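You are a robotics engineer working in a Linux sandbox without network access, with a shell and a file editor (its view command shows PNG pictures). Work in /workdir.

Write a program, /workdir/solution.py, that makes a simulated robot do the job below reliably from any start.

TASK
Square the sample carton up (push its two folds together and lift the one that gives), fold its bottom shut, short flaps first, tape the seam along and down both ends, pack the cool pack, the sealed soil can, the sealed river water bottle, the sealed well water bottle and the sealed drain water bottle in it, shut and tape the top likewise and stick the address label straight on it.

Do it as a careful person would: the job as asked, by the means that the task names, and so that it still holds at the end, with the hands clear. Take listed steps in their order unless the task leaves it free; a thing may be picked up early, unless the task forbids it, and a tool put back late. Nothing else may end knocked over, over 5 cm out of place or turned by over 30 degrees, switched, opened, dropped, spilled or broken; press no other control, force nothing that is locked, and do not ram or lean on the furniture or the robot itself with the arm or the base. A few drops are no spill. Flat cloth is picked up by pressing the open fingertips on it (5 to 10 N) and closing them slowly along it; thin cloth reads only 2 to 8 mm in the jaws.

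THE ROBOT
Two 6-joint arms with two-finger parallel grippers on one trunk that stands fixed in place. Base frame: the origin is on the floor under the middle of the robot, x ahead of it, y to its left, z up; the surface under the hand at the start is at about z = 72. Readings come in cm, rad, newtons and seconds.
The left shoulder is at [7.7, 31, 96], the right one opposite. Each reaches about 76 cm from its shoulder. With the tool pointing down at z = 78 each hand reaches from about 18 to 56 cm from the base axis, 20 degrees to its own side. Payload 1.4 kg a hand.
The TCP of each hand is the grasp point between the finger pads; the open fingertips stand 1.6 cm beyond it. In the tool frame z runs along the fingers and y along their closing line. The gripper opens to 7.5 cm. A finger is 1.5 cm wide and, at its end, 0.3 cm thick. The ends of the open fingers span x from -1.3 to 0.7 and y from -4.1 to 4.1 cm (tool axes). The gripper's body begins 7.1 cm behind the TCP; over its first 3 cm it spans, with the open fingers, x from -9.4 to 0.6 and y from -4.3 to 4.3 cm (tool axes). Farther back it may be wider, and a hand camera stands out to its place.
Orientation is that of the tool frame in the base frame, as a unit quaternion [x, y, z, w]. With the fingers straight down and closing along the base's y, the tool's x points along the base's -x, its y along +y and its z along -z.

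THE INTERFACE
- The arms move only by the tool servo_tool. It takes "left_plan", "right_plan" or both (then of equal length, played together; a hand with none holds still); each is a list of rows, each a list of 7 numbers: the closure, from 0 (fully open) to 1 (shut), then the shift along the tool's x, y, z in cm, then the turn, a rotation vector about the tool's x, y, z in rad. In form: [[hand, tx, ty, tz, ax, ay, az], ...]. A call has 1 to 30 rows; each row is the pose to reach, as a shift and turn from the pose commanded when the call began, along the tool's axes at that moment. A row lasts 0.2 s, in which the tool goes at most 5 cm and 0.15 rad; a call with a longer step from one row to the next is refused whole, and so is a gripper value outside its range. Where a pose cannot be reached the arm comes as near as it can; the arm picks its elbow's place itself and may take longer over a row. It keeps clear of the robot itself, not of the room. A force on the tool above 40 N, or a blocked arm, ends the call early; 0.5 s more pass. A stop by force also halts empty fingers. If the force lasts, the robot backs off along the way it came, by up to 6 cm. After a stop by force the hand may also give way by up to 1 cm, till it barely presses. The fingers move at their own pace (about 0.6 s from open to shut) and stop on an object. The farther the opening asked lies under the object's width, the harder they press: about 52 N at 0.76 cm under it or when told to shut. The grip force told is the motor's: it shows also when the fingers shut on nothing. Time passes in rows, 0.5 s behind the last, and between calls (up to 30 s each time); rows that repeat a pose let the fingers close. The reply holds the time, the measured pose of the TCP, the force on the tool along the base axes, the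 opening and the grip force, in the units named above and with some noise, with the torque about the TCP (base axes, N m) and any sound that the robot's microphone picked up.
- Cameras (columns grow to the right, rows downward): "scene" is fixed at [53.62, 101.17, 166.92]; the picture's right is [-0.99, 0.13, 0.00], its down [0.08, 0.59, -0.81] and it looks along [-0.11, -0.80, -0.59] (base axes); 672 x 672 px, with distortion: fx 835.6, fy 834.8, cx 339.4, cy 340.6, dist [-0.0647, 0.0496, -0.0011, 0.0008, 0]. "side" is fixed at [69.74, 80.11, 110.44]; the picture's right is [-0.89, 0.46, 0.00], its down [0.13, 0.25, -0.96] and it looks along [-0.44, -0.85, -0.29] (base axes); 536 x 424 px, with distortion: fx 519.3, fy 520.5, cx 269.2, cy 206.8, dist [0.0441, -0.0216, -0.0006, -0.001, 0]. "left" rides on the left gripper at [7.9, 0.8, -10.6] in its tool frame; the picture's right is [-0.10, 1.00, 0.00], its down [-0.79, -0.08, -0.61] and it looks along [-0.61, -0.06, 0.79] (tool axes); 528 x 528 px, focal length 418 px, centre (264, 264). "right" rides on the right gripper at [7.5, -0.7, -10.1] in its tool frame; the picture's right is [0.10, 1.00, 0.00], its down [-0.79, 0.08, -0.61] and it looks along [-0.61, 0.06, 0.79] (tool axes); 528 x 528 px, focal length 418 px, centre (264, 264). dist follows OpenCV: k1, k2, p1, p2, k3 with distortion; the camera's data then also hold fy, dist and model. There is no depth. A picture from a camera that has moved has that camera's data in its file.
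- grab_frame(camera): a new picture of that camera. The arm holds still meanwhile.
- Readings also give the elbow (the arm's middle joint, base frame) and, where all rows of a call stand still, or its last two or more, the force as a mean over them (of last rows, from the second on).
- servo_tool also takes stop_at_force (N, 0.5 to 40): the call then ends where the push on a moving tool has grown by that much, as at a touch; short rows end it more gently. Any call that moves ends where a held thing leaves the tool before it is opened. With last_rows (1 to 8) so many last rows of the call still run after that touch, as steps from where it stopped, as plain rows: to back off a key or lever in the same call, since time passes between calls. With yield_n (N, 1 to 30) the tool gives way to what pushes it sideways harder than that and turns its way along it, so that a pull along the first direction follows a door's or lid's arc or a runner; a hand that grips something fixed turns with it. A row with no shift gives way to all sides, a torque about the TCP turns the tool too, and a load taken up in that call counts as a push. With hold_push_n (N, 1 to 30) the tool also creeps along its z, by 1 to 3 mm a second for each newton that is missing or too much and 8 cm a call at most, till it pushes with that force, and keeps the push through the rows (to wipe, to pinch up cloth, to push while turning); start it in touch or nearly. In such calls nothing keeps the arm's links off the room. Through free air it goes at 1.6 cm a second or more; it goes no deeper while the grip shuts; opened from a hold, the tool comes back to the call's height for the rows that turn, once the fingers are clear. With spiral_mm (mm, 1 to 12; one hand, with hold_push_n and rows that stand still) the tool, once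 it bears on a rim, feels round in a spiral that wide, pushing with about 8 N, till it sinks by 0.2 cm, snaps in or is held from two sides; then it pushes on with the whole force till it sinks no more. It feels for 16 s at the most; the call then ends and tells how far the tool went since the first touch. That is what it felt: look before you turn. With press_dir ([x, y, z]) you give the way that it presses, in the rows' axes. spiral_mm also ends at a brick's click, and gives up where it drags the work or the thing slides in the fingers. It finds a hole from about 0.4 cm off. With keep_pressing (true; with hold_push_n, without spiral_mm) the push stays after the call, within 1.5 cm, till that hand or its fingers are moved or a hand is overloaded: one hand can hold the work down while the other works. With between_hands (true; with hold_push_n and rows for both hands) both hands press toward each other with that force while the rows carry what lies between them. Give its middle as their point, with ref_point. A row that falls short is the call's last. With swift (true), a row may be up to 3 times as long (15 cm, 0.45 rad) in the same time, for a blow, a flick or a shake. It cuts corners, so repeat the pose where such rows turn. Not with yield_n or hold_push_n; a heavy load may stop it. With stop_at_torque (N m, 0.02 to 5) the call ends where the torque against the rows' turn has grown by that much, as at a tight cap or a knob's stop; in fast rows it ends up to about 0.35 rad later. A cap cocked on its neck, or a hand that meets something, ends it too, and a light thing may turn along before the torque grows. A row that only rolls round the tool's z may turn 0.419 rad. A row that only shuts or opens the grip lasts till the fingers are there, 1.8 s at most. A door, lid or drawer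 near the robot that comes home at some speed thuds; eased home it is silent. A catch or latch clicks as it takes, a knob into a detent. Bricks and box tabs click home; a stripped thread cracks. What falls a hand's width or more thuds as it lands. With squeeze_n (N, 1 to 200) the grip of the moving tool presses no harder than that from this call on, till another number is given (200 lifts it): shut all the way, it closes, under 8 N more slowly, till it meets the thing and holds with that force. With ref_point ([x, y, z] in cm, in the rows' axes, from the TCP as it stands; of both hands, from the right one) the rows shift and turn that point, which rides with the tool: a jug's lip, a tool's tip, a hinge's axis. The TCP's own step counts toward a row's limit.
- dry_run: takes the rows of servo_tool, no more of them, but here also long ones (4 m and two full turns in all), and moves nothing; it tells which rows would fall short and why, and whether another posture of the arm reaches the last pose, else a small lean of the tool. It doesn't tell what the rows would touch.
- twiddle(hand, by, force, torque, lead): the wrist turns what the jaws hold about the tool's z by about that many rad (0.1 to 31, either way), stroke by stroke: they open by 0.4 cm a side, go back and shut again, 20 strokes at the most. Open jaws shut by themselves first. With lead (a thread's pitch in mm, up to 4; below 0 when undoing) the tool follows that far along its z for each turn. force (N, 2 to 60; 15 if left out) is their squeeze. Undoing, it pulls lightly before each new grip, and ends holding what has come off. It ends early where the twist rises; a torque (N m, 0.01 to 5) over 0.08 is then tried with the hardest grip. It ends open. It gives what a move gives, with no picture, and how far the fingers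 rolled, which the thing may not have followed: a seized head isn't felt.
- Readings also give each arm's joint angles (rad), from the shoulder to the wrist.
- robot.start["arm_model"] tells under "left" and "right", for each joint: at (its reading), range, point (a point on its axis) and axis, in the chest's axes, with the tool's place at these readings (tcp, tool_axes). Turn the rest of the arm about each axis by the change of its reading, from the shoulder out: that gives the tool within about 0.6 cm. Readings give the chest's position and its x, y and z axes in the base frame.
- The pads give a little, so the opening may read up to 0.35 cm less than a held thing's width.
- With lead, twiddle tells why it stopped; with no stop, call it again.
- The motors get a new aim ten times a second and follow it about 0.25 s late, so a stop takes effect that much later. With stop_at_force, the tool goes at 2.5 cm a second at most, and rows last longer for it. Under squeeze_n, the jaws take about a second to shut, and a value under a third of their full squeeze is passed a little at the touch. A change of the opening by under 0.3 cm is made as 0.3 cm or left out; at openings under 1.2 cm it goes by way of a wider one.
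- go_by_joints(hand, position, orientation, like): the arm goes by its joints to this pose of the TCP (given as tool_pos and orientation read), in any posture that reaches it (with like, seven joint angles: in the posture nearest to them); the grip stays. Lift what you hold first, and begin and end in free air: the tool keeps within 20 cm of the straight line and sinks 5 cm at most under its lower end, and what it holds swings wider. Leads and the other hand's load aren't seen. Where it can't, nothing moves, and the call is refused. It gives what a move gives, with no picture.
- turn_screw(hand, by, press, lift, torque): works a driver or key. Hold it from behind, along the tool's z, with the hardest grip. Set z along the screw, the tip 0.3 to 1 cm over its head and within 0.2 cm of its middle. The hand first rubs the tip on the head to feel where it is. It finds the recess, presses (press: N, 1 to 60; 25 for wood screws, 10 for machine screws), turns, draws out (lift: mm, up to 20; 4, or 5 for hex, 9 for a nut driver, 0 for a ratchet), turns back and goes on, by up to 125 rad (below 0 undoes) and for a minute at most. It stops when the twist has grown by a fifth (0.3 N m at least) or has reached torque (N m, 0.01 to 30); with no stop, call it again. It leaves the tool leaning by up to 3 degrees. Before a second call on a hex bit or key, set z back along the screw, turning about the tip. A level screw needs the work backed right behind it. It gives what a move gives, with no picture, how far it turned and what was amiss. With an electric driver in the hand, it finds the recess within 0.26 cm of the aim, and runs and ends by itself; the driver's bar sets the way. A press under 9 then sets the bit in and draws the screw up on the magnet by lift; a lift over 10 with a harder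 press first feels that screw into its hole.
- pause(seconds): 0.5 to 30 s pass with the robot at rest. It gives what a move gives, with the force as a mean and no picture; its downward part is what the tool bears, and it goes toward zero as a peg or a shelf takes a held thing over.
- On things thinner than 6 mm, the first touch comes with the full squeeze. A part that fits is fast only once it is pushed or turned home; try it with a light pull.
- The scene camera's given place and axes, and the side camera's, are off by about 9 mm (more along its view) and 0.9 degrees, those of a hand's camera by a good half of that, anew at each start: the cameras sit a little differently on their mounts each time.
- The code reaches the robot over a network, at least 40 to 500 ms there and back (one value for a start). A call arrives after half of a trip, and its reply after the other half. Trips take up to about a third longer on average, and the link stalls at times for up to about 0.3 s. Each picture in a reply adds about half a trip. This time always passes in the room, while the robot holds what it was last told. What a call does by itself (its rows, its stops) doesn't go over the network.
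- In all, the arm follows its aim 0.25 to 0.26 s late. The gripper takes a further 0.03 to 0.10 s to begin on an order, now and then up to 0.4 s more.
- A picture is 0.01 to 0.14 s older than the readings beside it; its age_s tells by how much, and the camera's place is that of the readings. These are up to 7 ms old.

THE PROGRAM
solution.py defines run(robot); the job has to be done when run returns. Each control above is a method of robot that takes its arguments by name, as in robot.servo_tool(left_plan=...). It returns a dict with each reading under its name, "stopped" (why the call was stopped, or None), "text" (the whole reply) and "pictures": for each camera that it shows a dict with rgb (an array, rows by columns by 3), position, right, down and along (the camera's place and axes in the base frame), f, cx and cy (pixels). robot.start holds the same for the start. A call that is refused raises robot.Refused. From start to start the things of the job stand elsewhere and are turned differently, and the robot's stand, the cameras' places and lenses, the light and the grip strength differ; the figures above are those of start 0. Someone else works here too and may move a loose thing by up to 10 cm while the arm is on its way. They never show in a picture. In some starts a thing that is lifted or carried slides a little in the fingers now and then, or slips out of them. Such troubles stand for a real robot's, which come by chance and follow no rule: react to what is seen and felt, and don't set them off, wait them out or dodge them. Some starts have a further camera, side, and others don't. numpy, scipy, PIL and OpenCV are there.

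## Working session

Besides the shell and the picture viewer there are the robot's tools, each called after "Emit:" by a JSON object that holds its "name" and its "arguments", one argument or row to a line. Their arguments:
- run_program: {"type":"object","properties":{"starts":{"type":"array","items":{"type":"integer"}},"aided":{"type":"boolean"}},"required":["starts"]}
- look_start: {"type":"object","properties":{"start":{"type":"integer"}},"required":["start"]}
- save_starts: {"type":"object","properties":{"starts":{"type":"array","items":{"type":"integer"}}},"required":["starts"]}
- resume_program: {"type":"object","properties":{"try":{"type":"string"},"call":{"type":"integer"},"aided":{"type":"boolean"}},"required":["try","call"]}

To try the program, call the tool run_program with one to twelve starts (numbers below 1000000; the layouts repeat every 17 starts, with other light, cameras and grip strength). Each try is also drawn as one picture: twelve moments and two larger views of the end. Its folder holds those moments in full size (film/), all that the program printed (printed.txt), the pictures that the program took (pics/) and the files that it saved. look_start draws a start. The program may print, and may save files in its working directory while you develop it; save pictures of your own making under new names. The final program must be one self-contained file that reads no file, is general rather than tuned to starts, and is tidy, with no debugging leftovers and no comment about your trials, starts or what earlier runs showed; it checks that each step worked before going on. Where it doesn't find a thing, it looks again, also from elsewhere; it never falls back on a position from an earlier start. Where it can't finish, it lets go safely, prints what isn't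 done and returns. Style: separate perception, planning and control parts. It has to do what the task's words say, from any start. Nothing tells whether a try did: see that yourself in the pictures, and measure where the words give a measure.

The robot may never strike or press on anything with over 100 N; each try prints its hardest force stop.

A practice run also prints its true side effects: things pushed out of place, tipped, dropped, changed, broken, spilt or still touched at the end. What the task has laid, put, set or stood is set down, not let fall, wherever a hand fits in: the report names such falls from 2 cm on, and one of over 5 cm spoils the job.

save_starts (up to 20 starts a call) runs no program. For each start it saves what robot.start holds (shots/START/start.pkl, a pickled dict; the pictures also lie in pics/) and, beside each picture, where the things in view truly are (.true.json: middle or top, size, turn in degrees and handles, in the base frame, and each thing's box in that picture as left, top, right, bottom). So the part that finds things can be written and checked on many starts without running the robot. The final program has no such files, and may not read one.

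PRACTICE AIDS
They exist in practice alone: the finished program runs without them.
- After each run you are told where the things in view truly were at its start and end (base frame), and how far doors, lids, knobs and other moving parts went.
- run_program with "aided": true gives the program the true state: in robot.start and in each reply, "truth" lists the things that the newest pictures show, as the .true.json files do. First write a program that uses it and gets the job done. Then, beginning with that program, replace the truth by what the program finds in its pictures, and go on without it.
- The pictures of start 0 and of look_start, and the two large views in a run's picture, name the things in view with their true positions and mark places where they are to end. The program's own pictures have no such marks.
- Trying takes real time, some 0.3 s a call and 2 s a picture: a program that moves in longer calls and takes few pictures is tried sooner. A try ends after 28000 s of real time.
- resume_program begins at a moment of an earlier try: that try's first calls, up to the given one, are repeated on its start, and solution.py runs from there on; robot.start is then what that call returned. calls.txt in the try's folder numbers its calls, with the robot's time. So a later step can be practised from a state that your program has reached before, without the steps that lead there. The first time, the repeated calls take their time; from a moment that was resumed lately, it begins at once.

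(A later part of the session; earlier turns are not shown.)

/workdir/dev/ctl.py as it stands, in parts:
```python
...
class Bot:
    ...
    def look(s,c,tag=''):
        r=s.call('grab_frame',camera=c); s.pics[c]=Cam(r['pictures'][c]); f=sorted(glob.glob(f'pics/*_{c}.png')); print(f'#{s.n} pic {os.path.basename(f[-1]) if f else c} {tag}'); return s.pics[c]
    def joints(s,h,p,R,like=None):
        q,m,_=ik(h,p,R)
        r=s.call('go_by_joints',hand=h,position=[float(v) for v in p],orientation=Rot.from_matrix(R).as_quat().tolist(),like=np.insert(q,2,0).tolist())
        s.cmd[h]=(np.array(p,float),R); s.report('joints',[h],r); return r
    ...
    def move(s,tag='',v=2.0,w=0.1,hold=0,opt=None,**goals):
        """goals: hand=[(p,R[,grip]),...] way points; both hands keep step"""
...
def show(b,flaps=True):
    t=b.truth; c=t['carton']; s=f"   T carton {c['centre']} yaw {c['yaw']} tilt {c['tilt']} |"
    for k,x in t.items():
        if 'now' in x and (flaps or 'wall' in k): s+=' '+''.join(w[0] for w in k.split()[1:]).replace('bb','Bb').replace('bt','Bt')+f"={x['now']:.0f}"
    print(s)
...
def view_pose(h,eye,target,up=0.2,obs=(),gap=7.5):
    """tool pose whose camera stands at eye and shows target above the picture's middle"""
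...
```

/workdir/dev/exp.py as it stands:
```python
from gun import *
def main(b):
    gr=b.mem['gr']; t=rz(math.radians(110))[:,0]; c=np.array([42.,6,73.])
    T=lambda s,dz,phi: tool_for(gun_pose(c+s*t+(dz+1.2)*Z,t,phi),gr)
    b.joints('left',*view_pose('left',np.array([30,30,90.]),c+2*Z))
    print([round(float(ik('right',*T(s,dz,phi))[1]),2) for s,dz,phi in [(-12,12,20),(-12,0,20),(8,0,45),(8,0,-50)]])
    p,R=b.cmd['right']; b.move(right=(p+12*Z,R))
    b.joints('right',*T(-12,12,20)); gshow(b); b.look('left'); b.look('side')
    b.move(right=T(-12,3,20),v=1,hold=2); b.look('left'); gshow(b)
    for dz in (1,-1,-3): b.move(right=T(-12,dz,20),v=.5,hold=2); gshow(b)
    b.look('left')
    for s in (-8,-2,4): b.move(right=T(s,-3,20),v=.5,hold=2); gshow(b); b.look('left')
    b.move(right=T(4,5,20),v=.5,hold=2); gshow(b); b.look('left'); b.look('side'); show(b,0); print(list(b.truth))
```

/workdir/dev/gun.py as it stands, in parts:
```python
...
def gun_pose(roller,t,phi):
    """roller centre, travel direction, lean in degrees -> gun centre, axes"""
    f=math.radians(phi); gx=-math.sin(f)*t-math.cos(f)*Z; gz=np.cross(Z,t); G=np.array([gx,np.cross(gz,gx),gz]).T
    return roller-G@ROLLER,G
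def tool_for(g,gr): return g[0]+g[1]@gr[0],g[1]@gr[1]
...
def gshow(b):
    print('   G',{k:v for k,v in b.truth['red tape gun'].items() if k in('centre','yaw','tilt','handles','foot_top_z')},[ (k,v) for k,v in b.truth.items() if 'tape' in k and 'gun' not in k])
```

View /workdir/tmp/z.png

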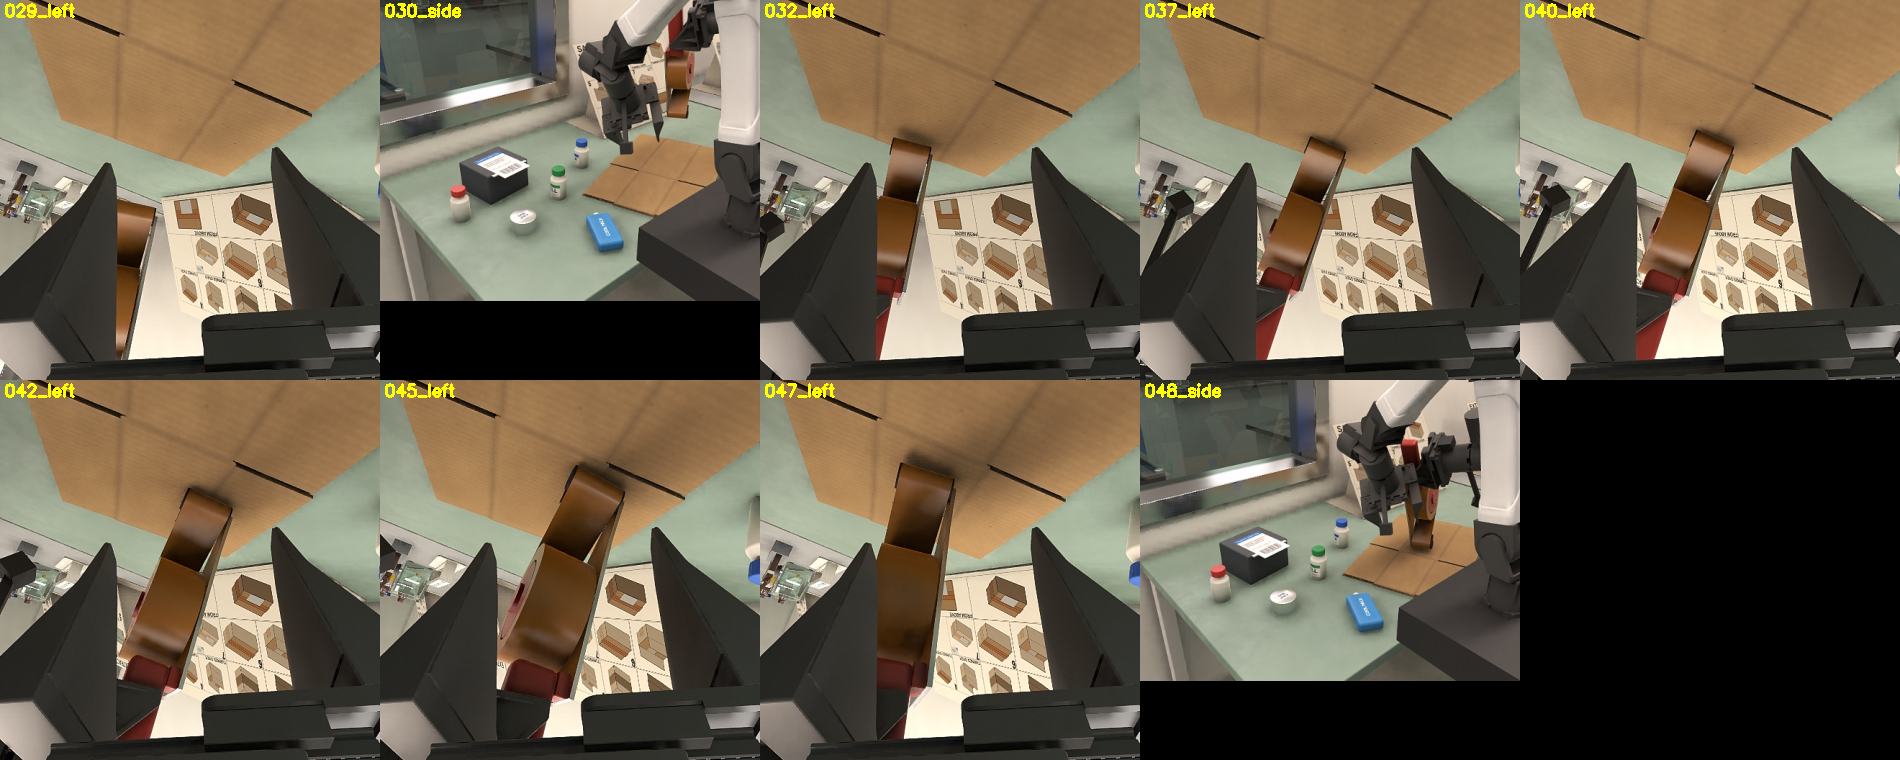

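```bash
cd /workdir; ls; ls dev runs; wc -l dev/*.py; cat solution.py
```

```text
dev
pics
runs
shots
solution.py
start0
tmp
dev:
__pycache__
base.py
col.py
ctl.py
exp.py
gun.py
kin.py
lg
mont.py
resume.txt

runs:
002_start9
003_start9
004_start7
005_start7
006_start7
007_start7
008_start7
009_start7
010_start7
011_start7
012_start7
   36 dev/base.py
   32 dev/col.py
   95 dev/ctl.py
   13 dev/exp.py
   15 dev/gun.py
   51 dev/kin.py
   17 dev/mont.py
  259 total
import sys; sys.path.insert(0,'/workdir/dev')
import shutil
def run(robot):
    shutil.copy('/workdir/dev/exp.py','exp_copy.py')
    out=sys.stdout; sys.stdout=open('log.txt','w',buffering=1)
    import ctl, exp
    b=ctl.Bot(robot)
    try: exp.main(b)
    finally: b.save(); sys.stdout=out
```

```bash
cd /workdir; cat dev/base.py dev/kin.py dev/col.py dev/ctl.py dev/gun.py dev/exp.py
```

```text
import numpy as np, cv2, math, pickle, json
from scipy.spatial.transform import Rotation as Rot
def unit(v):
    v=np.asarray(v,float); return v/np.linalg.norm(v,axis=-1,keepdims=True)
class Cam:
    def __init__(s,p):
        s.rgb=p.get('rgb'); s.pos=np.array(p['position'],float)
        R=np.array([p['right'],p['down'],p['along']],float).T
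        u,_,vt=np.linalg.svd(R); s.R=u@vt
        s.K=np.array([[p['f'],0,p['cx']],[0,p.get('fy',p['f']),p['cy']],[0,0,1.]])
        s.dist=np.array(p.get('dist',np.zeros(5)),float)
    def proj(s,P):
        P=np.asarray(P,float); q=(P-s.pos)@s.R
        x=q[...,0]/q[...,2]; y=q[...,1]/q[...,2]; k1,k2,p1,p2,k3=s.dist
        r2=x*x+y*y; g=1+r2*(k1+r2*(k2+r2*k3))
        xd=x*g+2*p1*x*y+p2*(r2+2*x*x); yd=y*g+p1*(r2+2*y*y)+2*p2*x*y
        return np.stack([s.K[0,0]*xd+s.K[0,2],s.K[1,1]*yd+s.K[1,2]],-1)
    def ray(s,uv):
        uv=np.asarray(uv,float); n=cv2.undistortPoints(uv.reshape(-1,1,2),s.K,s.dist).reshape(-1,2)
        return (np.c_[n,np.ones(len(n))]@s.R.T).reshape(uv.shape[:-1]+(3,))
    def at_z(s,uv,z):
        d=s.ray(uv); return s.pos+d*((z-s.pos[2])/d[...,2:3])
def load(path):
    p=json.load(open(path+'.json')); p['rgb']=cv2.imread(path+'.png')[...,::-1]; return Cam(p)
def truth(i):
    t={}
    for c in ['scene','side','left','right']:
        try:
            for x in json.load(open(f'/workdir/shots/{i}/pics/000_{c}.true.json'))['things']: t[x['name']]=x
        except FileNotFoundError: pass
    return t
def ortho(cam,z,x0,x1,y0,y1,res):
    xs=np.arange(x1,x0,-res); ys=np.arange(y1,y0,-res)
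    X,Y=np.meshgrid(xs,ys,indexing='ij'); P=np.stack([X,Y,X*0+z],-1)
    uv=cam.proj(P).astype(np.float32); uv[((P-cam.pos)@cam.R[:,2])<5]=-1
    return cv2.remap(np.ascontiguousarray(cam.rgb[...,::-1]),uv[...,0],uv[...,1],cv2.INTER_LINEAR)
from base import *
BASE={'left':np.array([6.,30.,96.]),'right':np.array([6.,-30.,96.])}
SGN={'left':-1,'right':1}
R0=np.array([[0,0,1.],[0,1,0],[-1,0,0]])
L1=26.4; L2=math.hypot(24.5,6); BEND=math.atan2(6,24.5); L3=7.4; TCP=np.array([4.4,0,16.63])
LO=np.array([-2.583,-1.536,0.035,-1.536,0.035,-2.059]); HI=np.array([3.019,2.059,3.054,1.536,3.107,2.059])
def rx(a): c,s=math.cos(a),math.sin(a); return np.array([[1,0,0],[0,c,-s],[0,s,c]])
def ry(a): c,s=math.cos(a),math.sin(a); return np.array([[c,0,s],[0,1,0],[-s,0,c]])
def rz(a): c,s=math.cos(a),math.sin(a); return np.array([[c,-s,0],[s,c,0],[0,0,1]])
def rv(v): return Rot.from_rotvec(v).as_matrix()
def fk(h,q):
    g=SGN[h]; A=rz(g*q[0]); S=BASE[h]+2*A[:,0]
    E=S+A@ry(q[1])@[0,0,L1]; P=E+A@ry(q[1]+q[2]-math.pi/2)@[24.5,0,6]
    B=A@ry(q[1]+q[2]-math.pi/2+q[3]); W=P+L3*B[:,0]
    R=B@rz(-g*(q[4]-math.pi/2))@rx(g*q[5])@R0
    return W+R@TCP,R,(S,E,P,W)
def ik(h,p,R):
    """vectorised; returns q (...,6), margin (...), points"""
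    p=np.asarray(p,float); R=np.asarray(R,float); g=SGN[h]
    W=p-R@TCP; d=W-BASE[h]; yaw=np.arctan2(d[...,1],d[...,0])
    f=np.stack([np.cos(yaw),np.sin(yaw),0*yaw],-1); n=np.stack([-np.sin(yaw),np.cos(yaw),0*yaw],-1)
    z=np.broadcast_to(R[...,2],W.shape); x=np.broadcast_to(R[...,0],W.shape); y=np.broadcast_to(R[...,1],W.shape)
    side=np.arcsin(np.clip((z*n).sum(-1),-1,1)); a=np.arctan2(-z[...,2],(z*f).sum(-1))
    a=np.where(a<-math.pi/2,a+2*math.pi,a)
    r=np.hypot(d[...,0],d[...,1])-2-L3*np.cos(a); hh=d[...,2]+L3*np.sin(a)
    D=np.hypot(r,hh); c=(D*D-L1*L1-L2*L2)/(2*L1*L2)
    e=np.arccos(np.clip(c,-1,1)); q2=np.arctan2(r,hh)-np.arctan2(L2*np.sin(e),L1+L2*np.cos(e)); q3=e+BEND
    q4=a-(q2+q3-math.pi/2)
    up=f*np.sin(a)[...,None]+np.array([0,0,1.])*np.cos(a)[...,None]
    roll=np.arctan2((y*up).sum(-1),-(x*up).sum(-1))
    q=np.stack([g*yaw,q2,q3,q4,math.pi/2-g*side,g*roll],-1)
    m=np.minimum(np.minimum(q-LO,HI-q).min(-1),(L1+L2-D)/10)
    S=BASE[h]+2*f; E=S+L1*(f*np.sin(q2)[...,None]+np.array([0,0,1.])*np.cos(q2)[...,None])
    P=W-L3*(f*np.cos(a)[...,None]-np.array([0,0,1.])*np.sin(a)[...,None])
    return q,m,(S,E,P,W)
def frame(z,x=None,y=None):
    z=unit(z)
    if y is not None: y=np.asarray(y,float); y=unit(y-z*(y@z)); x=np.cross(y,z)
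    else: x=np.asarray(x,float); x=unit(x-z*(x@z)); y=np.cross(z,x)
    return np.array([x,y,z]).T
DOWN=np.array([[-1,0,0],[0,1,0],[0,0,-1.]])
if __name__=='__main__':
    for i in range(0,17,4):
        s=pickle.load(open(f'/workdir/shots/{i}/start.pkl','rb'))
        for h in BASE:
            q=np.delete(s[h+'_joint angles'],2); p,R,_=fk(h,q)
            Rm=Rot.from_quat(s[h+'_orientation']).as_matrix()
            print(np.round(p-s[h+'_tool_pos'],2),np.round(Rot.from_matrix(R.T@Rm).as_rotvec(),3),np.round(ik(h,p,R)[0]-q,4))
    rng=np.random.default_rng(0)
    for k in range(6):
        h=['left','right'][k%2]; q=np.array([0,.6,1.5,0,1.57,0])+rng.uniform(-.9,.9,6); p,R,_=fk(h,q); print(np.round(ik(h,p,R)[0]-q,4))
from kin import *
Z=np.array([0,0,1.])
# x, y beyond the half gap, z, radius
FING=np.array([[.1,.2,1.15,.5],[-.1,.3,.2,.75],[-1.4,.3,-.3,.6],[-.3,.5,-1.2,1.],[-2.4,.5,-1.4,.9],[-.6,.9,-2.9,1.4],[-3,.8,-3,1.3],[-5.2,.8,-3.4,1.1],[-7.3,1.,-4.4,1.1],
 [-.8,1.4,-5,1.7],[-3.5,1.4,-5,1.7],[-6.2,1.4,-5.4,1.6],[-8.4,1.5,-5.2,1.3],[-.9,2.,-6.6,1.7],[-8,2.,-6.4,1.6]])
BODY=np.array([[x,y,-7.6,1.9] for x in (-1,-4.4,-7.8) for y in (-3,0,3)]+[[-8,0,-10.3,2],[-4.4,0,-11,3.1],[-4.4,0,-14,3.1],[-4.4,0,-17,3.3],[1,0,-12.2,.9],[4.5,0,-12.2,.9],[8.2,0,-12.,1.9]])
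RAD=np.r_[FING[:,3],FING[:,3],BODY[:,3],[3.3,3.3,3.5,4.]+[3.2]*5+[4.5]+[3.3]*4]
NF=2*len(FING); NH=NF+len(BODY)
def spheres(h,p,R,gap=0.):
    p=np.asarray(p,float); q,m,(S,E,P,W)=ik(h,p,R); R=np.broadcast_to(R,W.shape+(3,))
    f=FING[:,:3]+[0,gap/2,0]; loc=np.vstack([f,f*[1,-1,1],BODY[:,:3]])
    hand=np.broadcast_to(p,W.shape)[...,None,:]+np.einsum('...ij,kj->...ki',R,loc)
    d=(W-P)/L3; n=unit(np.cross(Z,S-BASE[h])); up=np.cross(d,n); fa=unit(P-E); K=E+6*unit(np.cross(fa,n)*24.5+fa*6)
    arm=[W+3.5*up,W+6.5*up,(W+P)/2+2*up,P]+[P+(K-P)*t for t in (.2,.4,.6,.8,1)]+[E]+[E+(S-E)*t for t in (.2,.4,.6,.8)]
    return np.concatenate([hand,np.stack(arm,-2)],-2),m
def box(c,half,R=np.eye(3)): return ('box',np.array(c,float),np.array(half,float),R)
def cyl(c,r,z0,z1): return ('cyl',np.array([c[0],c[1],(z0+z1)/2]),np.array([r,(z1-z0)/2]),None)
def sdf(o,P):
    k,c,half,R=o
    d=np.abs((P-c)@R)-half if k=='box' else np.stack([np.hypot(P[...,0]-c[0],P[...,1]-c[1]),np.abs(P[...,2]-c[2])],-1)-half
    return np.linalg.norm(np.maximum(d,0),axis=-1)+np.minimum(d.max(-1),0)
BEAM=box([3.8,0,82.4],[11.9,43.3,2.6])
TRUNK=[BEAM,cyl([0,0],6.5,0,85),cyl([-3.5,0],2.5,85,170),cyl([6,30],4.5,85,99),cyl([6,-30],4.5,85,99)]
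def clear(S,obs,sel=slice(None)):
    return np.min([(sdf(o,S[...,sel,:])-RAD[sel]).min(-1) for o in obs],0)
def self_clear(S): return np.minimum(clear(S,TRUNK[:3]),clear(S,TRUNK[3:],slice(0,NH+6)))
def pair_clear(A,B): return (np.linalg.norm(A[...,:,None,:]-B[...,None,:,:],axis=-1)-RAD[:,None]-RAD).min((-1,-2))
def draw_box(im,c,o,col=(0,255,255)):
    _,cc,half,R=o; P=np.array([[x,y,z] for x in (-1,1) for y in (-1,1) for z in (-1,1)])*half@R.T+cc
    for i in range(8):
        for j in (1,2,4):
            if not i&j: cv2.polylines(im,[np.int32(c.proj(np.linspace(P[i],P[i|j],6)))],False,col,1)
from col import *
import os, glob, time
np.set_printoptions(precision=2,suppress=True,linewidth=200)
HANDS=('left','right')
class Bot:
    def __init__(s,robot):
        s.robot=robot; s.r=robot.start; s.n=0; s.truth={}; s.mem={}; s.log=[]
        s.cmd={h:s.pose(h) for h in HANDS}; s.grip={h:0. for h in HANDS}
        s.pics={c:Cam(p) for c,p in s.r.get('pictures',{}).items()}
        s._truth(s.r)
        if s.r.get('t',0)>0.01 or 't' not in s.r: s.restore()
    def restore(s):
        tr,call=open('/workdir/dev/resume.txt').read().split()
        st=pickle.load(open(glob.glob(f'/workdir/runs/{tr}*/state/{call}.pkl')[0],'rb'))
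        s.cmd,s.grip,s.mem,s.r,s.truth=st; s.n=int(call); print('resumed',tr,call,'t',s.r['t'],s.robot.start.get('t'))
    def _truth(s,r):
        for x in r.get('truth',[]): s.truth[x['name'].replace('sample ','').replace('sealed ','')]=x
    def save(s):
        os.makedirs('state',exist_ok=True)
        pickle.dump((s.cmd,s.grip,s.mem,{k:v for k,v in s.r.items() if k!='pictures'},s.truth),open(f'state/{s.n}.pkl','wb'))
    def call(s,name,**k):
        s.save(); s.n+=1
        r=getattr(s.robot,name)(**k); s._truth(r)
        if 'left_tool_pos' in r: s.r=r
        return r
    def pose(s,h): return np.array(s.r[h+'_tool_pos']),Rot.from_quat(s.r[h+'_orientation']).as_matrix()
    def q(s,h): return np.delete(s.r[h+'_joint angles'],2)
    def force(s,h): return np.array(s.r.get(h+'_mean force',s.r[h+'_force']))
    def gap(s,h): return s.r[h+'_finger_gap']
    def look(s,c,tag=''):
        r=s.call('grab_frame',camera=c); s.pics[c]=Cam(r['pictures'][c]); f=sorted(glob.glob(f'pics/*_{c}.png')); print(f'#{s.n} pic {os.path.basename(f[-1]) if f else c} {tag}'); return s.pics[c]
    def joints(s,h,p,R,like=None):
        q,m,_=ik(h,p,R)
        r=s.call('go_by_joints',hand=h,position=[float(v) for v in p],orientation=Rot.from_matrix(R).as_quat().tolist(),like=np.insert(q,2,0).tolist())
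        s.cmd[h]=(np.array(p,float),R); s.report('joints',[h],r); return r
    def report(s,tag,hands,r):
        out=[]
        for h in hands:
            p,R=s.pose(h); cp,cR=s.cmd[h]
            f=lambda v,n=1:','.join(f'{x:.{n}f}' for x in v)
            out.append(f"{h[0].upper()} p{f(p)} d{f(p-cp)} a{np.degrees(Rot.from_matrix(R@cR.T).magnitude()):.0f} F{f(s.force(h),0)} g{s.gap(h):.1f}")
        print(f"#{s.n} {tag}",' | '.join(out),r['stopped'] or '')
        for l in r['text'].split('\n'):
            if not l.startswith(('t:','left_','right_','chest','left joints allow','right joints allow')): print('    !',l[:220])
    def play(s,paths,tag='',**opt):
        """paths: hand -> list of (p,R,grip); one row each"""
        n=len(next(iter(paths.values())))
        for a in range(0,n,30):
            k={}
            for h,pl in paths.items():
                cp,cR=s.cmd[h]
                k[h+'_plan']=[[float(g)]+(cR.T@(p-cp)).tolist()+Rot.from_matrix(cR.T@R).as_rotvec().tolist() for p,R,g in pl[a:a+30]]
            r=s.call('servo_tool',**k,**opt)
            bad=bool(r['stopped']) or any('out of reach' in x for x in r)
            for h,pl in paths.items():
                p,R,g=pl[a:a+30][-1]; s.cmd[h]=(np.array(p,float),R); s.grip[h]=g
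            s.report(tag,list(paths),r)
            if bad:
                for h in paths: s.cmd[h]=s.pose(h)
                return False
        return True
    def move(s,tag='',v=2.0,w=0.1,hold=0,opt=None,**goals):
        """goals: hand=[(p,R[,grip]),...] way points; both hands keep step"""
        goals={h:(g if isinstance(g,list) else [g]) for h,g in goals.items()}
        cur={h:(*s.cmd[h],s.grip[h]) for h in goals}; paths={h:[] for h in goals}
        for i in range(max(map(len,goals.values()))):
            nx={}; n=1
            for h,g in goals.items():
                t=g[min(i,len(g)-1)]; c=cur[h]
                nx[h]=(c[0] if t[0] is None else np.array(t[0],float),c[1] if t[1] is None else t[1],t[2] if len(t)>2 else c[2])
                n=max(n,math.ceil(np.linalg.norm(nx[h][0]-c[0])/v-1e-6),math.ceil(Rot.from_matrix(c[1].T@nx[h][1]).magnitude()/w-1e-6))
            for h in goals:
                a,b=cur[h],nx[h]; d=Rot.from_matrix(a[1].T@b[1]).as_rotvec()
                paths[h]+=[(a[0]+(b[0]-a[0])*j/n,a[1]@rv(d*j/n),a[2]+(b[2]-a[2])*j/n) for j in range(1,n+1)]
            cur=nx
        for h in goals: paths[h]+=[paths[h][-1]]*hold
        return s.play(paths,tag,**(opt or {}))
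    def close(s,h,g,hold=2,**opt):
        return s.play({h:[(*s.cmd[h],g)]*(1+hold)},'grip',**opt)
Z=np.array([0,0,1.]); TIP=np.array([0.1,0,1.6])
def tipat(pt,R,*g,off=TIP): return (np.asarray(pt,float)-R@off,R,*g)
def show(b,flaps=True):
    t=b.truth; c=t['carton']; s=f"   T carton {c['centre']} yaw {c['yaw']} tilt {c['tilt']} |"
    for k,x in t.items():
        if 'now' in x and (flaps or 'wall' in k): s+=' '+''.join(w[0] for w in k.split()[1:]).replace('bb','Bb').replace('bt','Bt')+f"={x['now']:.0f}"
    print(s)
CAMOFF={'left':(np.array([7.95,.77,-10.6]),frame([-.61,-.06,.79],x=[-.1,1,0])),'right':(np.array([7.9,-.77,-10.5]),frame([-.61,.06,.79],x=[.1,1,0]))}
def view_pose(h,eye,target,up=0.2,obs=(),gap=7.5):
    """tool pose whose camera stands at eye and shows target above the picture's middle"""
    d=unit(np.asarray(target,float)-eye); best=None
    for a in range(0,360,10):
        C=frame(d,x=np.cross(d,Z)+[1e-4,0,0])@rz(math.radians(a))@rx(-up); R=C@CAMOFF[h][1].T; p=eye-R@CAMOFF[h][0]
        S,m=spheres(h,p,R,gap); sc=min(m,.4,self_clear(S)/8,((S[:,2]-RAD).min()-72)/10,clear(S,obs)/8 if obs else 9)+.01*m
        if best is None or sc>best[0]: best=(sc,p,R)
    print('view margin',round(best[0],2)); return best[1:]
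from ctl import *
ROLLER=np.array([14.15,-5.05,0])
def grasp_in_gun(beta,x=-6.,dz=-0.5):
    """tool pose in the gun frame"""
    b=math.radians(beta); return np.array([x,-1.7,dz]),frame([math.sin(b),0,-math.cos(b)],y=[0,1,0])
def gun_pose(roller,t,phi):
    """roller centre, travel direction, lean in degrees -> gun centre, axes"""
    f=math.radians(phi); gx=-math.sin(f)*t-math.cos(f)*Z; gz=np.cross(Z,t); G=np.array([gx,np.cross(gz,gx),gz]).T
    return roller-G@ROLLER,G
def tool_for(g,gr): return g[0]+g[1]@gr[0],g[1]@gr[1]
def flipg(gr): return gr[0],gr[1]@rz(math.pi)
def gun_truth(b):
    g=b.truth['red tape gun']; return np.array(g['centre']),rz(math.radians(g['yaw']))
def gshow(b):
    print('   G',{k:v for k,v in b.truth['red tape gun'].items() if k in('centre','yaw','tilt','handles','foot_top_z')},[ (k,v) for k,v in b.truth.items() if 'tape' in k and 'gun' not in k])
from gun import *
def main(b):
    gr=b.mem['gr']; t=rz(math.radians(110))[:,0]; c=np.array([42.,6,73.])
    T=lambda s,dz,phi: tool_for(gun_pose(c+s*t+(dz+1.2)*Z,t,phi),gr)
    b.joints('left',*view_pose('left',np.array([30,30,90.]),c+2*Z))
    print([round(float(ik('right',*T(s,dz,phi))[1]),2) for s,dz,phi in [(-12,12,20),(-12,0,20),(8,0,45),(8,0,-50)]])
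    p,R=b.cmd['right']; b.move(right=(p+12*Z,R))
    b.joints('right',*T(-12,12,20)); gshow(b); b.look('left'); b.look('side')
    b.move(right=T(-12,3,20),v=1,hold=2); b.look('left'); gshow(b)
    for dz in (1,-1,-3): b.move(right=T(-12,dz,20),v=.5,hold=2); gshow(b)
    b.look('left')
    for s in (-8,-2,4): b.move(right=T(s,-3,20),v=.5,hold=2); gshow(b); b.look('left')
    b.move(right=T(4,5,20),v=.5,hold=2); gshow(b); b.look('left'); b.look('side'); show(b,0); print(list(b.truth))
```

View /workdir/start0/pics/000_scene.png

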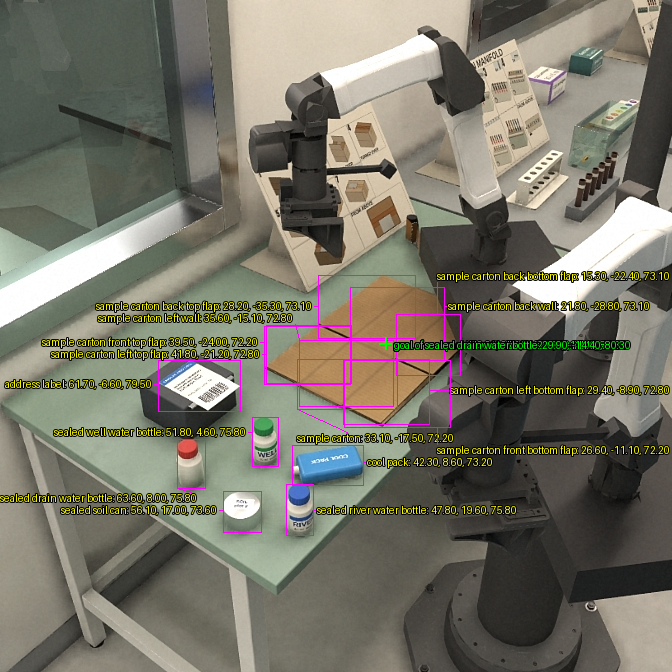

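```bash
cd /workdir; ls runs/012_start7 runs/012_start7/pics runs/012_start7/film; dev/lg 012 60; cat dev/mont.py dev/lg
```

```text
runs/012_start7:
calls.txt
exp_copy.py
film
film.png
log.txt
pics
printed.txt
solution.py
state

runs/012_start7/film:
00_0s.png
01_5s.png
02_12s.png
03_17s.png
04_25s.png
05_31s.png
06_31s.png
07_37s.png
08_42s.png
09_49s.png
10_56s.png
11_61s.png

runs/012_start7/pics:
029_left.json
029_left.png
030_side.json
030_side.png
032_left.json
032_left.png
037_left.json
037_left.png
040_left.json
040_left.png
042_left.json
042_left.png
045_left.json
045_left.png
047_left.json
047_left.png
048_side.json
048_side.png
/workdir/runs/012_start7
resumed 011 18 t 31.1 31.1
view margin 0.41
#19 joints L p36.7,19.5,86.0 d0.3,0.3,0.3 a1 F2,1,1 g7.5 
[0.96, 0.62, 0.45, -0.01]
#20  R p38.1,-28.6,94.6 d-0.9,0.5,-1.7 a4 F-1,-2,-6 g2.2 
#21 joints R p44.9,-1.8,102.7 d-0.6,0.0,-2.9 a5 F1,1,-2 g2.2 
   G {'centre': [45.1, -4.6, 99.1], 'yaw': -78.0, 'tilt': 86, 'foot_top_z': [82.4, 115.9], 'handles': [[43.8, 0.1, 107.3]]} []
#22 pic 029_left.png 
#23 pic 030_side.png 
#24  R p44.6,-2.0,93.9 d-0.9,-0.2,-2.6 a6 F0,0,-2 g2.2 
#25 pic 032_left.png 
   G {'centre': [44.9, -5.0, 90.4], 'yaw': -79.0, 'tilt': 86, 'foot_top_z': [73.7, 107.2], 'handles': [[43.5, -0.2, 98.5]]} []
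#26  R p44.8,-1.8,92.7 d-0.7,0.0,-1.8 a4 F0,0,-1 g2.2 
   G {'centre': [45.1, -4.7, 89.2], 'yaw': -75.0, 'tilt': 87, 'foot_top_z': [72.6, 105.9], 'handles': [[43.6, -0.1, 97.4]]} []
#27  R p45.3,-1.5,92.6 d-0.2,0.3,0.1 a1 F-0,0,1 g2.2 
   G {'centre': [45.9, -4.3, 89.2], 'yaw': -65.0, 'tilt': 91, 'foot_top_z': [72.6, 105.8], 'handles': [[43.9, 0.0, 97.5]]} []
#28  R p45.8,-1.3,92.6 d0.3,0.5,2.1 a4 F0,0,4 g2.2 
   G {'centre': [46.6, -4.1, 89.3], 'yaw': -55.0, 'tilt': 95, 'foot_top_z': [72.5, 106.0], 'handles': [[44.3, 0.0, 97.5]]} []
#29 pic 037_left.png 
#30  R p44.8,1.7,92.8 d0.7,-0.2,2.2 a4 F-1,-3,3 g2.2 
   G {'centre': [45.8, -1.4, 89.4], 'yaw': -55.0, 'tilt': 95, 'foot_top_z': [72.6, 106.1], 'handles': [[43.4, 2.8, 97.6]]} []
#31 pic 040_left.png 
#32  R p42.7,7.5,93.1 d0.6,-0.1,2.6 a4 F-1,-3,3 g2.2 
   G {'centre': [43.7, 4.4, 89.6], 'yaw': -55.0, 'tilt': 95, 'foot_top_z': [72.8, 106.3], 'handles': [[41.4, 8.5, 97.8]]} []
#33 pic 042_left.png 
#34  R p41.4,11.8,93.3 d1.4,-1.4,2.8 a6 F-0,-7,4 g2.2 
   G {'centre': [42.3, 8.6, 89.6], 'yaw': -59.0, 'tilt': 95, 'foot_top_z': [72.8, 106.3], 'handles': [[40.3, 12.8, 97.9]]} []
#35 pic 045_left.png 
#36  R p39.7,11.7,93.7 d-0.3,-1.5,-4.8 a8 F0,-2,-7 g2.2 
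   G {'centre': [40.1, 8.4, 89.9], 'yaw': -80.0, 'tilt': 85, 'foot_top_z': [73.2, 106.7], 'handles': [[38.8, 13.7, 97.7]]} []
#37 pic 047_left.png 
#38 pic 048_side.png 
   T carton [36.3, 14.1, 72.2] yaw -70.0 tilt 0 | rw=2 bw=178 lw=2
['carton', 'cool pack', 'carton inside', 'soil can', 'river water bottle', 'well water bottle', 'drain water bottle', 'address label', 'red tape gun', 'carton right bottom flap', 'carton bac
import sys,glob,cv2,numpy as np,os
# usage: mont.py run cols size patterns...
def mont(files,cols,size,out='/workdir/tmp/z.png'):
    ims=[]
    for f in files:
        im=cv2.imread(f) if isinstance(f,str) else f
        sc=size/max(im.shape[:2]); im=cv2.resize(im,None,fx=sc,fy=sc,interpolation=cv2.INTER_AREA if sc<1 else cv2.INTER_CUBIC)
        o=np.zeros((size,size,3),np.uint8); o[:im.shape[0],:im.shape[1]]=im[:size,:size]
        if isinstance(f,str): cv2.putText(o,os.path.basename(f)[:-4],(4,16),0,.55,(0,255,255),2)
        ims.append(o)
    while len(ims)%cols: ims.append(ims[0]*0)
    cv2.imwrite(out,np.vstack([np.hstack(ims[i:i+cols]) for i in range(0,len(ims),cols)]))
if __name__=='__main__':
    run=sorted(glob.glob(f'/workdir/runs/{sys.argv[1]}*'))[-1]; fs=[]
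    for p in sys.argv[4:] or ['*']:
        fs+=[f for f in sorted(glob.glob(f'{run}/pics/{p}*.png')) if '000_' not in f or p.startswith('000')]
    print(run,len(fs)); mont(fs,int(sys.argv[2]),int(sys.argv[3]))
#!/bin/bash
d=$(ls -d /workdir/runs/${1:-}* | tail -1); echo $d; cut -c1-${W:-190} $d/log.txt | tail -${2:-80}
```

```bash
cd /workdir; cat > dev/exp.py <<'EOF'
from gun import *
def main(b):
    gr=b.mem['gr']; t=rz(math.radians(110))[:,0]; c=np.array([42.,6,73.])
    T=lambda s,dz,phi: tool_for(gun_pose(c+s*t+(dz+1.2)*Z,t,phi),gr)
    b.joints('left',*view_pose('left',np.array([62,14,82.]),c+2*Z))
    b.look('left'); b.look('scene'); b.look('right')
    b.move(right=T(4,10,20),v=.5,hold=2); gshow(b); b.look('left')
    b.move(right=T(4,15,20),v=.5,hold=2); gshow(b); b.look('left'); show(b,0)
    b.look('scene')
EOF
echo "012 38" > dev/resume.txt
```

```text
(no output)
```

Emit:
{"name": "resume_program", "arguments": {
  "try": "012_start7",
  "call": 38,
  "aided": true
}}

```text
start 7: the program crashed; ended at 62 s after 1 calls; force stops 0; side effects: pk gun is still touched; picture: runs/013_start7/film.png
truly, at the start (base frame, cm): sample carton middle [36.3, 14.1, 72.2], turned -70.0 degrees; cool pack middle [31.0, 35.9, 73.2], turned -28.0 degrees; sample carton inside top [32.1, 12.6, 80.3], turned -70.0 degrees; sealed soil can middle [43.6, 46.7, 73.6], turned -84.0 degrees; sealed river water bottle middle [56.0, 19.3, 75.8], turned 133.0 degrees; sealed well water bottle middle [48.2, 33.5, 75.8], turned 167.0 degrees; sealed drain water bottle middle [55.4, 54.7, 75.8], turned 44.0 degrees; address label middle [58.8, 42.0, 79.5], turned -82.0 degrees; red tape gun middle [44.2, -27.6, 74.9], turned 10.0 degrees; sample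 carton right bottom flap middle [34.6, -7.2, 72.5], turned to -0.0 degrees (shut 90.0, open 0.0); sample carton back bottom flap middle [33.1, -4.0, 73.1], turned to 0.0 degrees (shut 90.0, open 0.0); sample carton right wall middle [42.9, -4.3, 72.5], turned to 2.0 degrees (shut 90.0, open 0.0); sample carton back wall middle [41.7, -1.0, 73.1], turned to 178.0 degrees (shut 90.0, open 0.0)
truly, at the end (base frame, cm): sample carton middle [36.3, 14.1, 72.2], turned -70.0 degrees; cool pack middle [31.0, 35.9, 73.2], turned -28.0 degrees; sample carton inside top [32.1, 12.6, 80.3], turned -70.0 degrees; sealed soil can middle [43.6, 46.7, 73.6], turned -84.0 degrees; sealed river water bottle middle [56.0, 19.3, 75.8], turned 133.0 degrees; sealed well water bottle middle [48.2, 33.5, 75.8], turned 167.0 degrees; sealed drain water bottle middle [55.4, 54.7, 75.8], turned 44.0 degrees; address label middle [58.8, 42.0, 79.5], turned -82.0 degrees; red tape gun middle [40.1, 8.3, 89.9], turned -80.0 degrees; sample carton left wall middle [35.2, 17.4, 72.8], turned to 2.0 degrees (shut 90.0, open 0.0); sample carton left top flap middle [43.4, 20.3, 72.8], turned to 0.0 degrees (shut 90.0, open 0.0); sample carton front top flap middle [44.9, 17.1, 72.2], turned to 0.1 degrees (shut 90.0, open 0.0); sample carton left bottom flap middle [26.9, 14.5, 72.8], turned to 0.0 degrees (shut 90.0, open 0.0); sample carton front bottom flap middle [27.7, 11.0, 72.2], turned to -0.0 degrees (shut 90.0, open 0.0); sample carton back wall middle [41.7, -1.0, 73.1], turned to 178.0 degrees (shut 90.0, open 0.0); sample carton back top flap middle [50.3, 2.1, 73.1], turned to 0.0 degrees (shut 90.0, open 0.0)
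truly, parts that move: sample carton right bottom flap turns from 90 (shut) to 0 (open) degrees: -0 at the start, -0 to -0 on the way, -0 at the end; sample carton back bottom flap turns from 90 (shut) to 0 (open) degrees: 0 at the start, 0 to 0 on the way, 0 at the end; sample carton right wall turns from 90 (shut) to 0 (open) degrees: 2 at the start, 2 to 2 on the way, 2 at the end; sample carton back wall turns from 90 (shut) to 0 (open) degrees: 178 at the start, 178 to 178 on the way, 178 at the end; sample carton back top flap turns from 90 (shut) to 0 (open) degrees: 0 at the start, 0 to 0 on the way, 0 at the end; sample carton front bottom flap turns from 90 (shut) to 0 (open) degrees: 0 at the start, 0 to 0 on the way, -0 at the end; sample carton left wall turns from 90 (shut) to 0 (open) degrees: 2 at the start, 2 to 2 on the way, 2 at the end; sample carton left top flap turns from 90 (shut) to 0 (open) degrees: 0 at the start, 0 to 0 on the way, 0 at the end
Traceback (most recent call last):
  File "solution.py", line 8, in run
    try: exp.main(b)
         ~~~~~~~~^^^
  File "/workdir/dev/exp.py", line 5, in main
    b.joints('left',*view_pose('left',np.array([62,14,82.]),c+2*Z))
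    ~~~~~~~~^^^^^^^^^^^^^^^^^^^^^^^^^^^^^^^^^^^^^^^^^^^^^^^^^^^^^^^
  File "/workdir/dev/ctl.py", line 34, in joints
    r=s.call('go_by_joints',hand=h,position=[float(v) for v in p],orientation=Rot.from_matrix(R).as_quat().tolist(),like=np.insert(q,2,0).tolist())
  File "/workdir/dev/ctl.py", line 23, in call
    r=getattr(s.robot,name)(**k); s._truth(r)
Refused: it found no way there; nothing moved
```

```bash
cd /workdir; cat > dev/exp.py <<'EOF'
from gun import *
def main(b):
    gr=b.mem['gr']; t=rz(math.radians(110))[:,0]; c=np.array([42.,6,73.])
    T=lambda s,dz,phi: tool_for(gun_pose(c+s*t+(dz+1.2)*Z,t,phi),gr)
    b.look('scene'); b.look('right')
    b.move(left=view_pose('left',np.array([24,16,90.]),c+2*Z)); b.look('left')
    b.move(right=T(4,10,20),v=.5,hold=2); gshow(b); b.look('left')
    b.move(right=T(4,15,20),v=.5,hold=2); gshow(b); b.look('left'); show(b,0)
    b.look('scene'); b.look('side')
EOF
```

```text
(no output)
```

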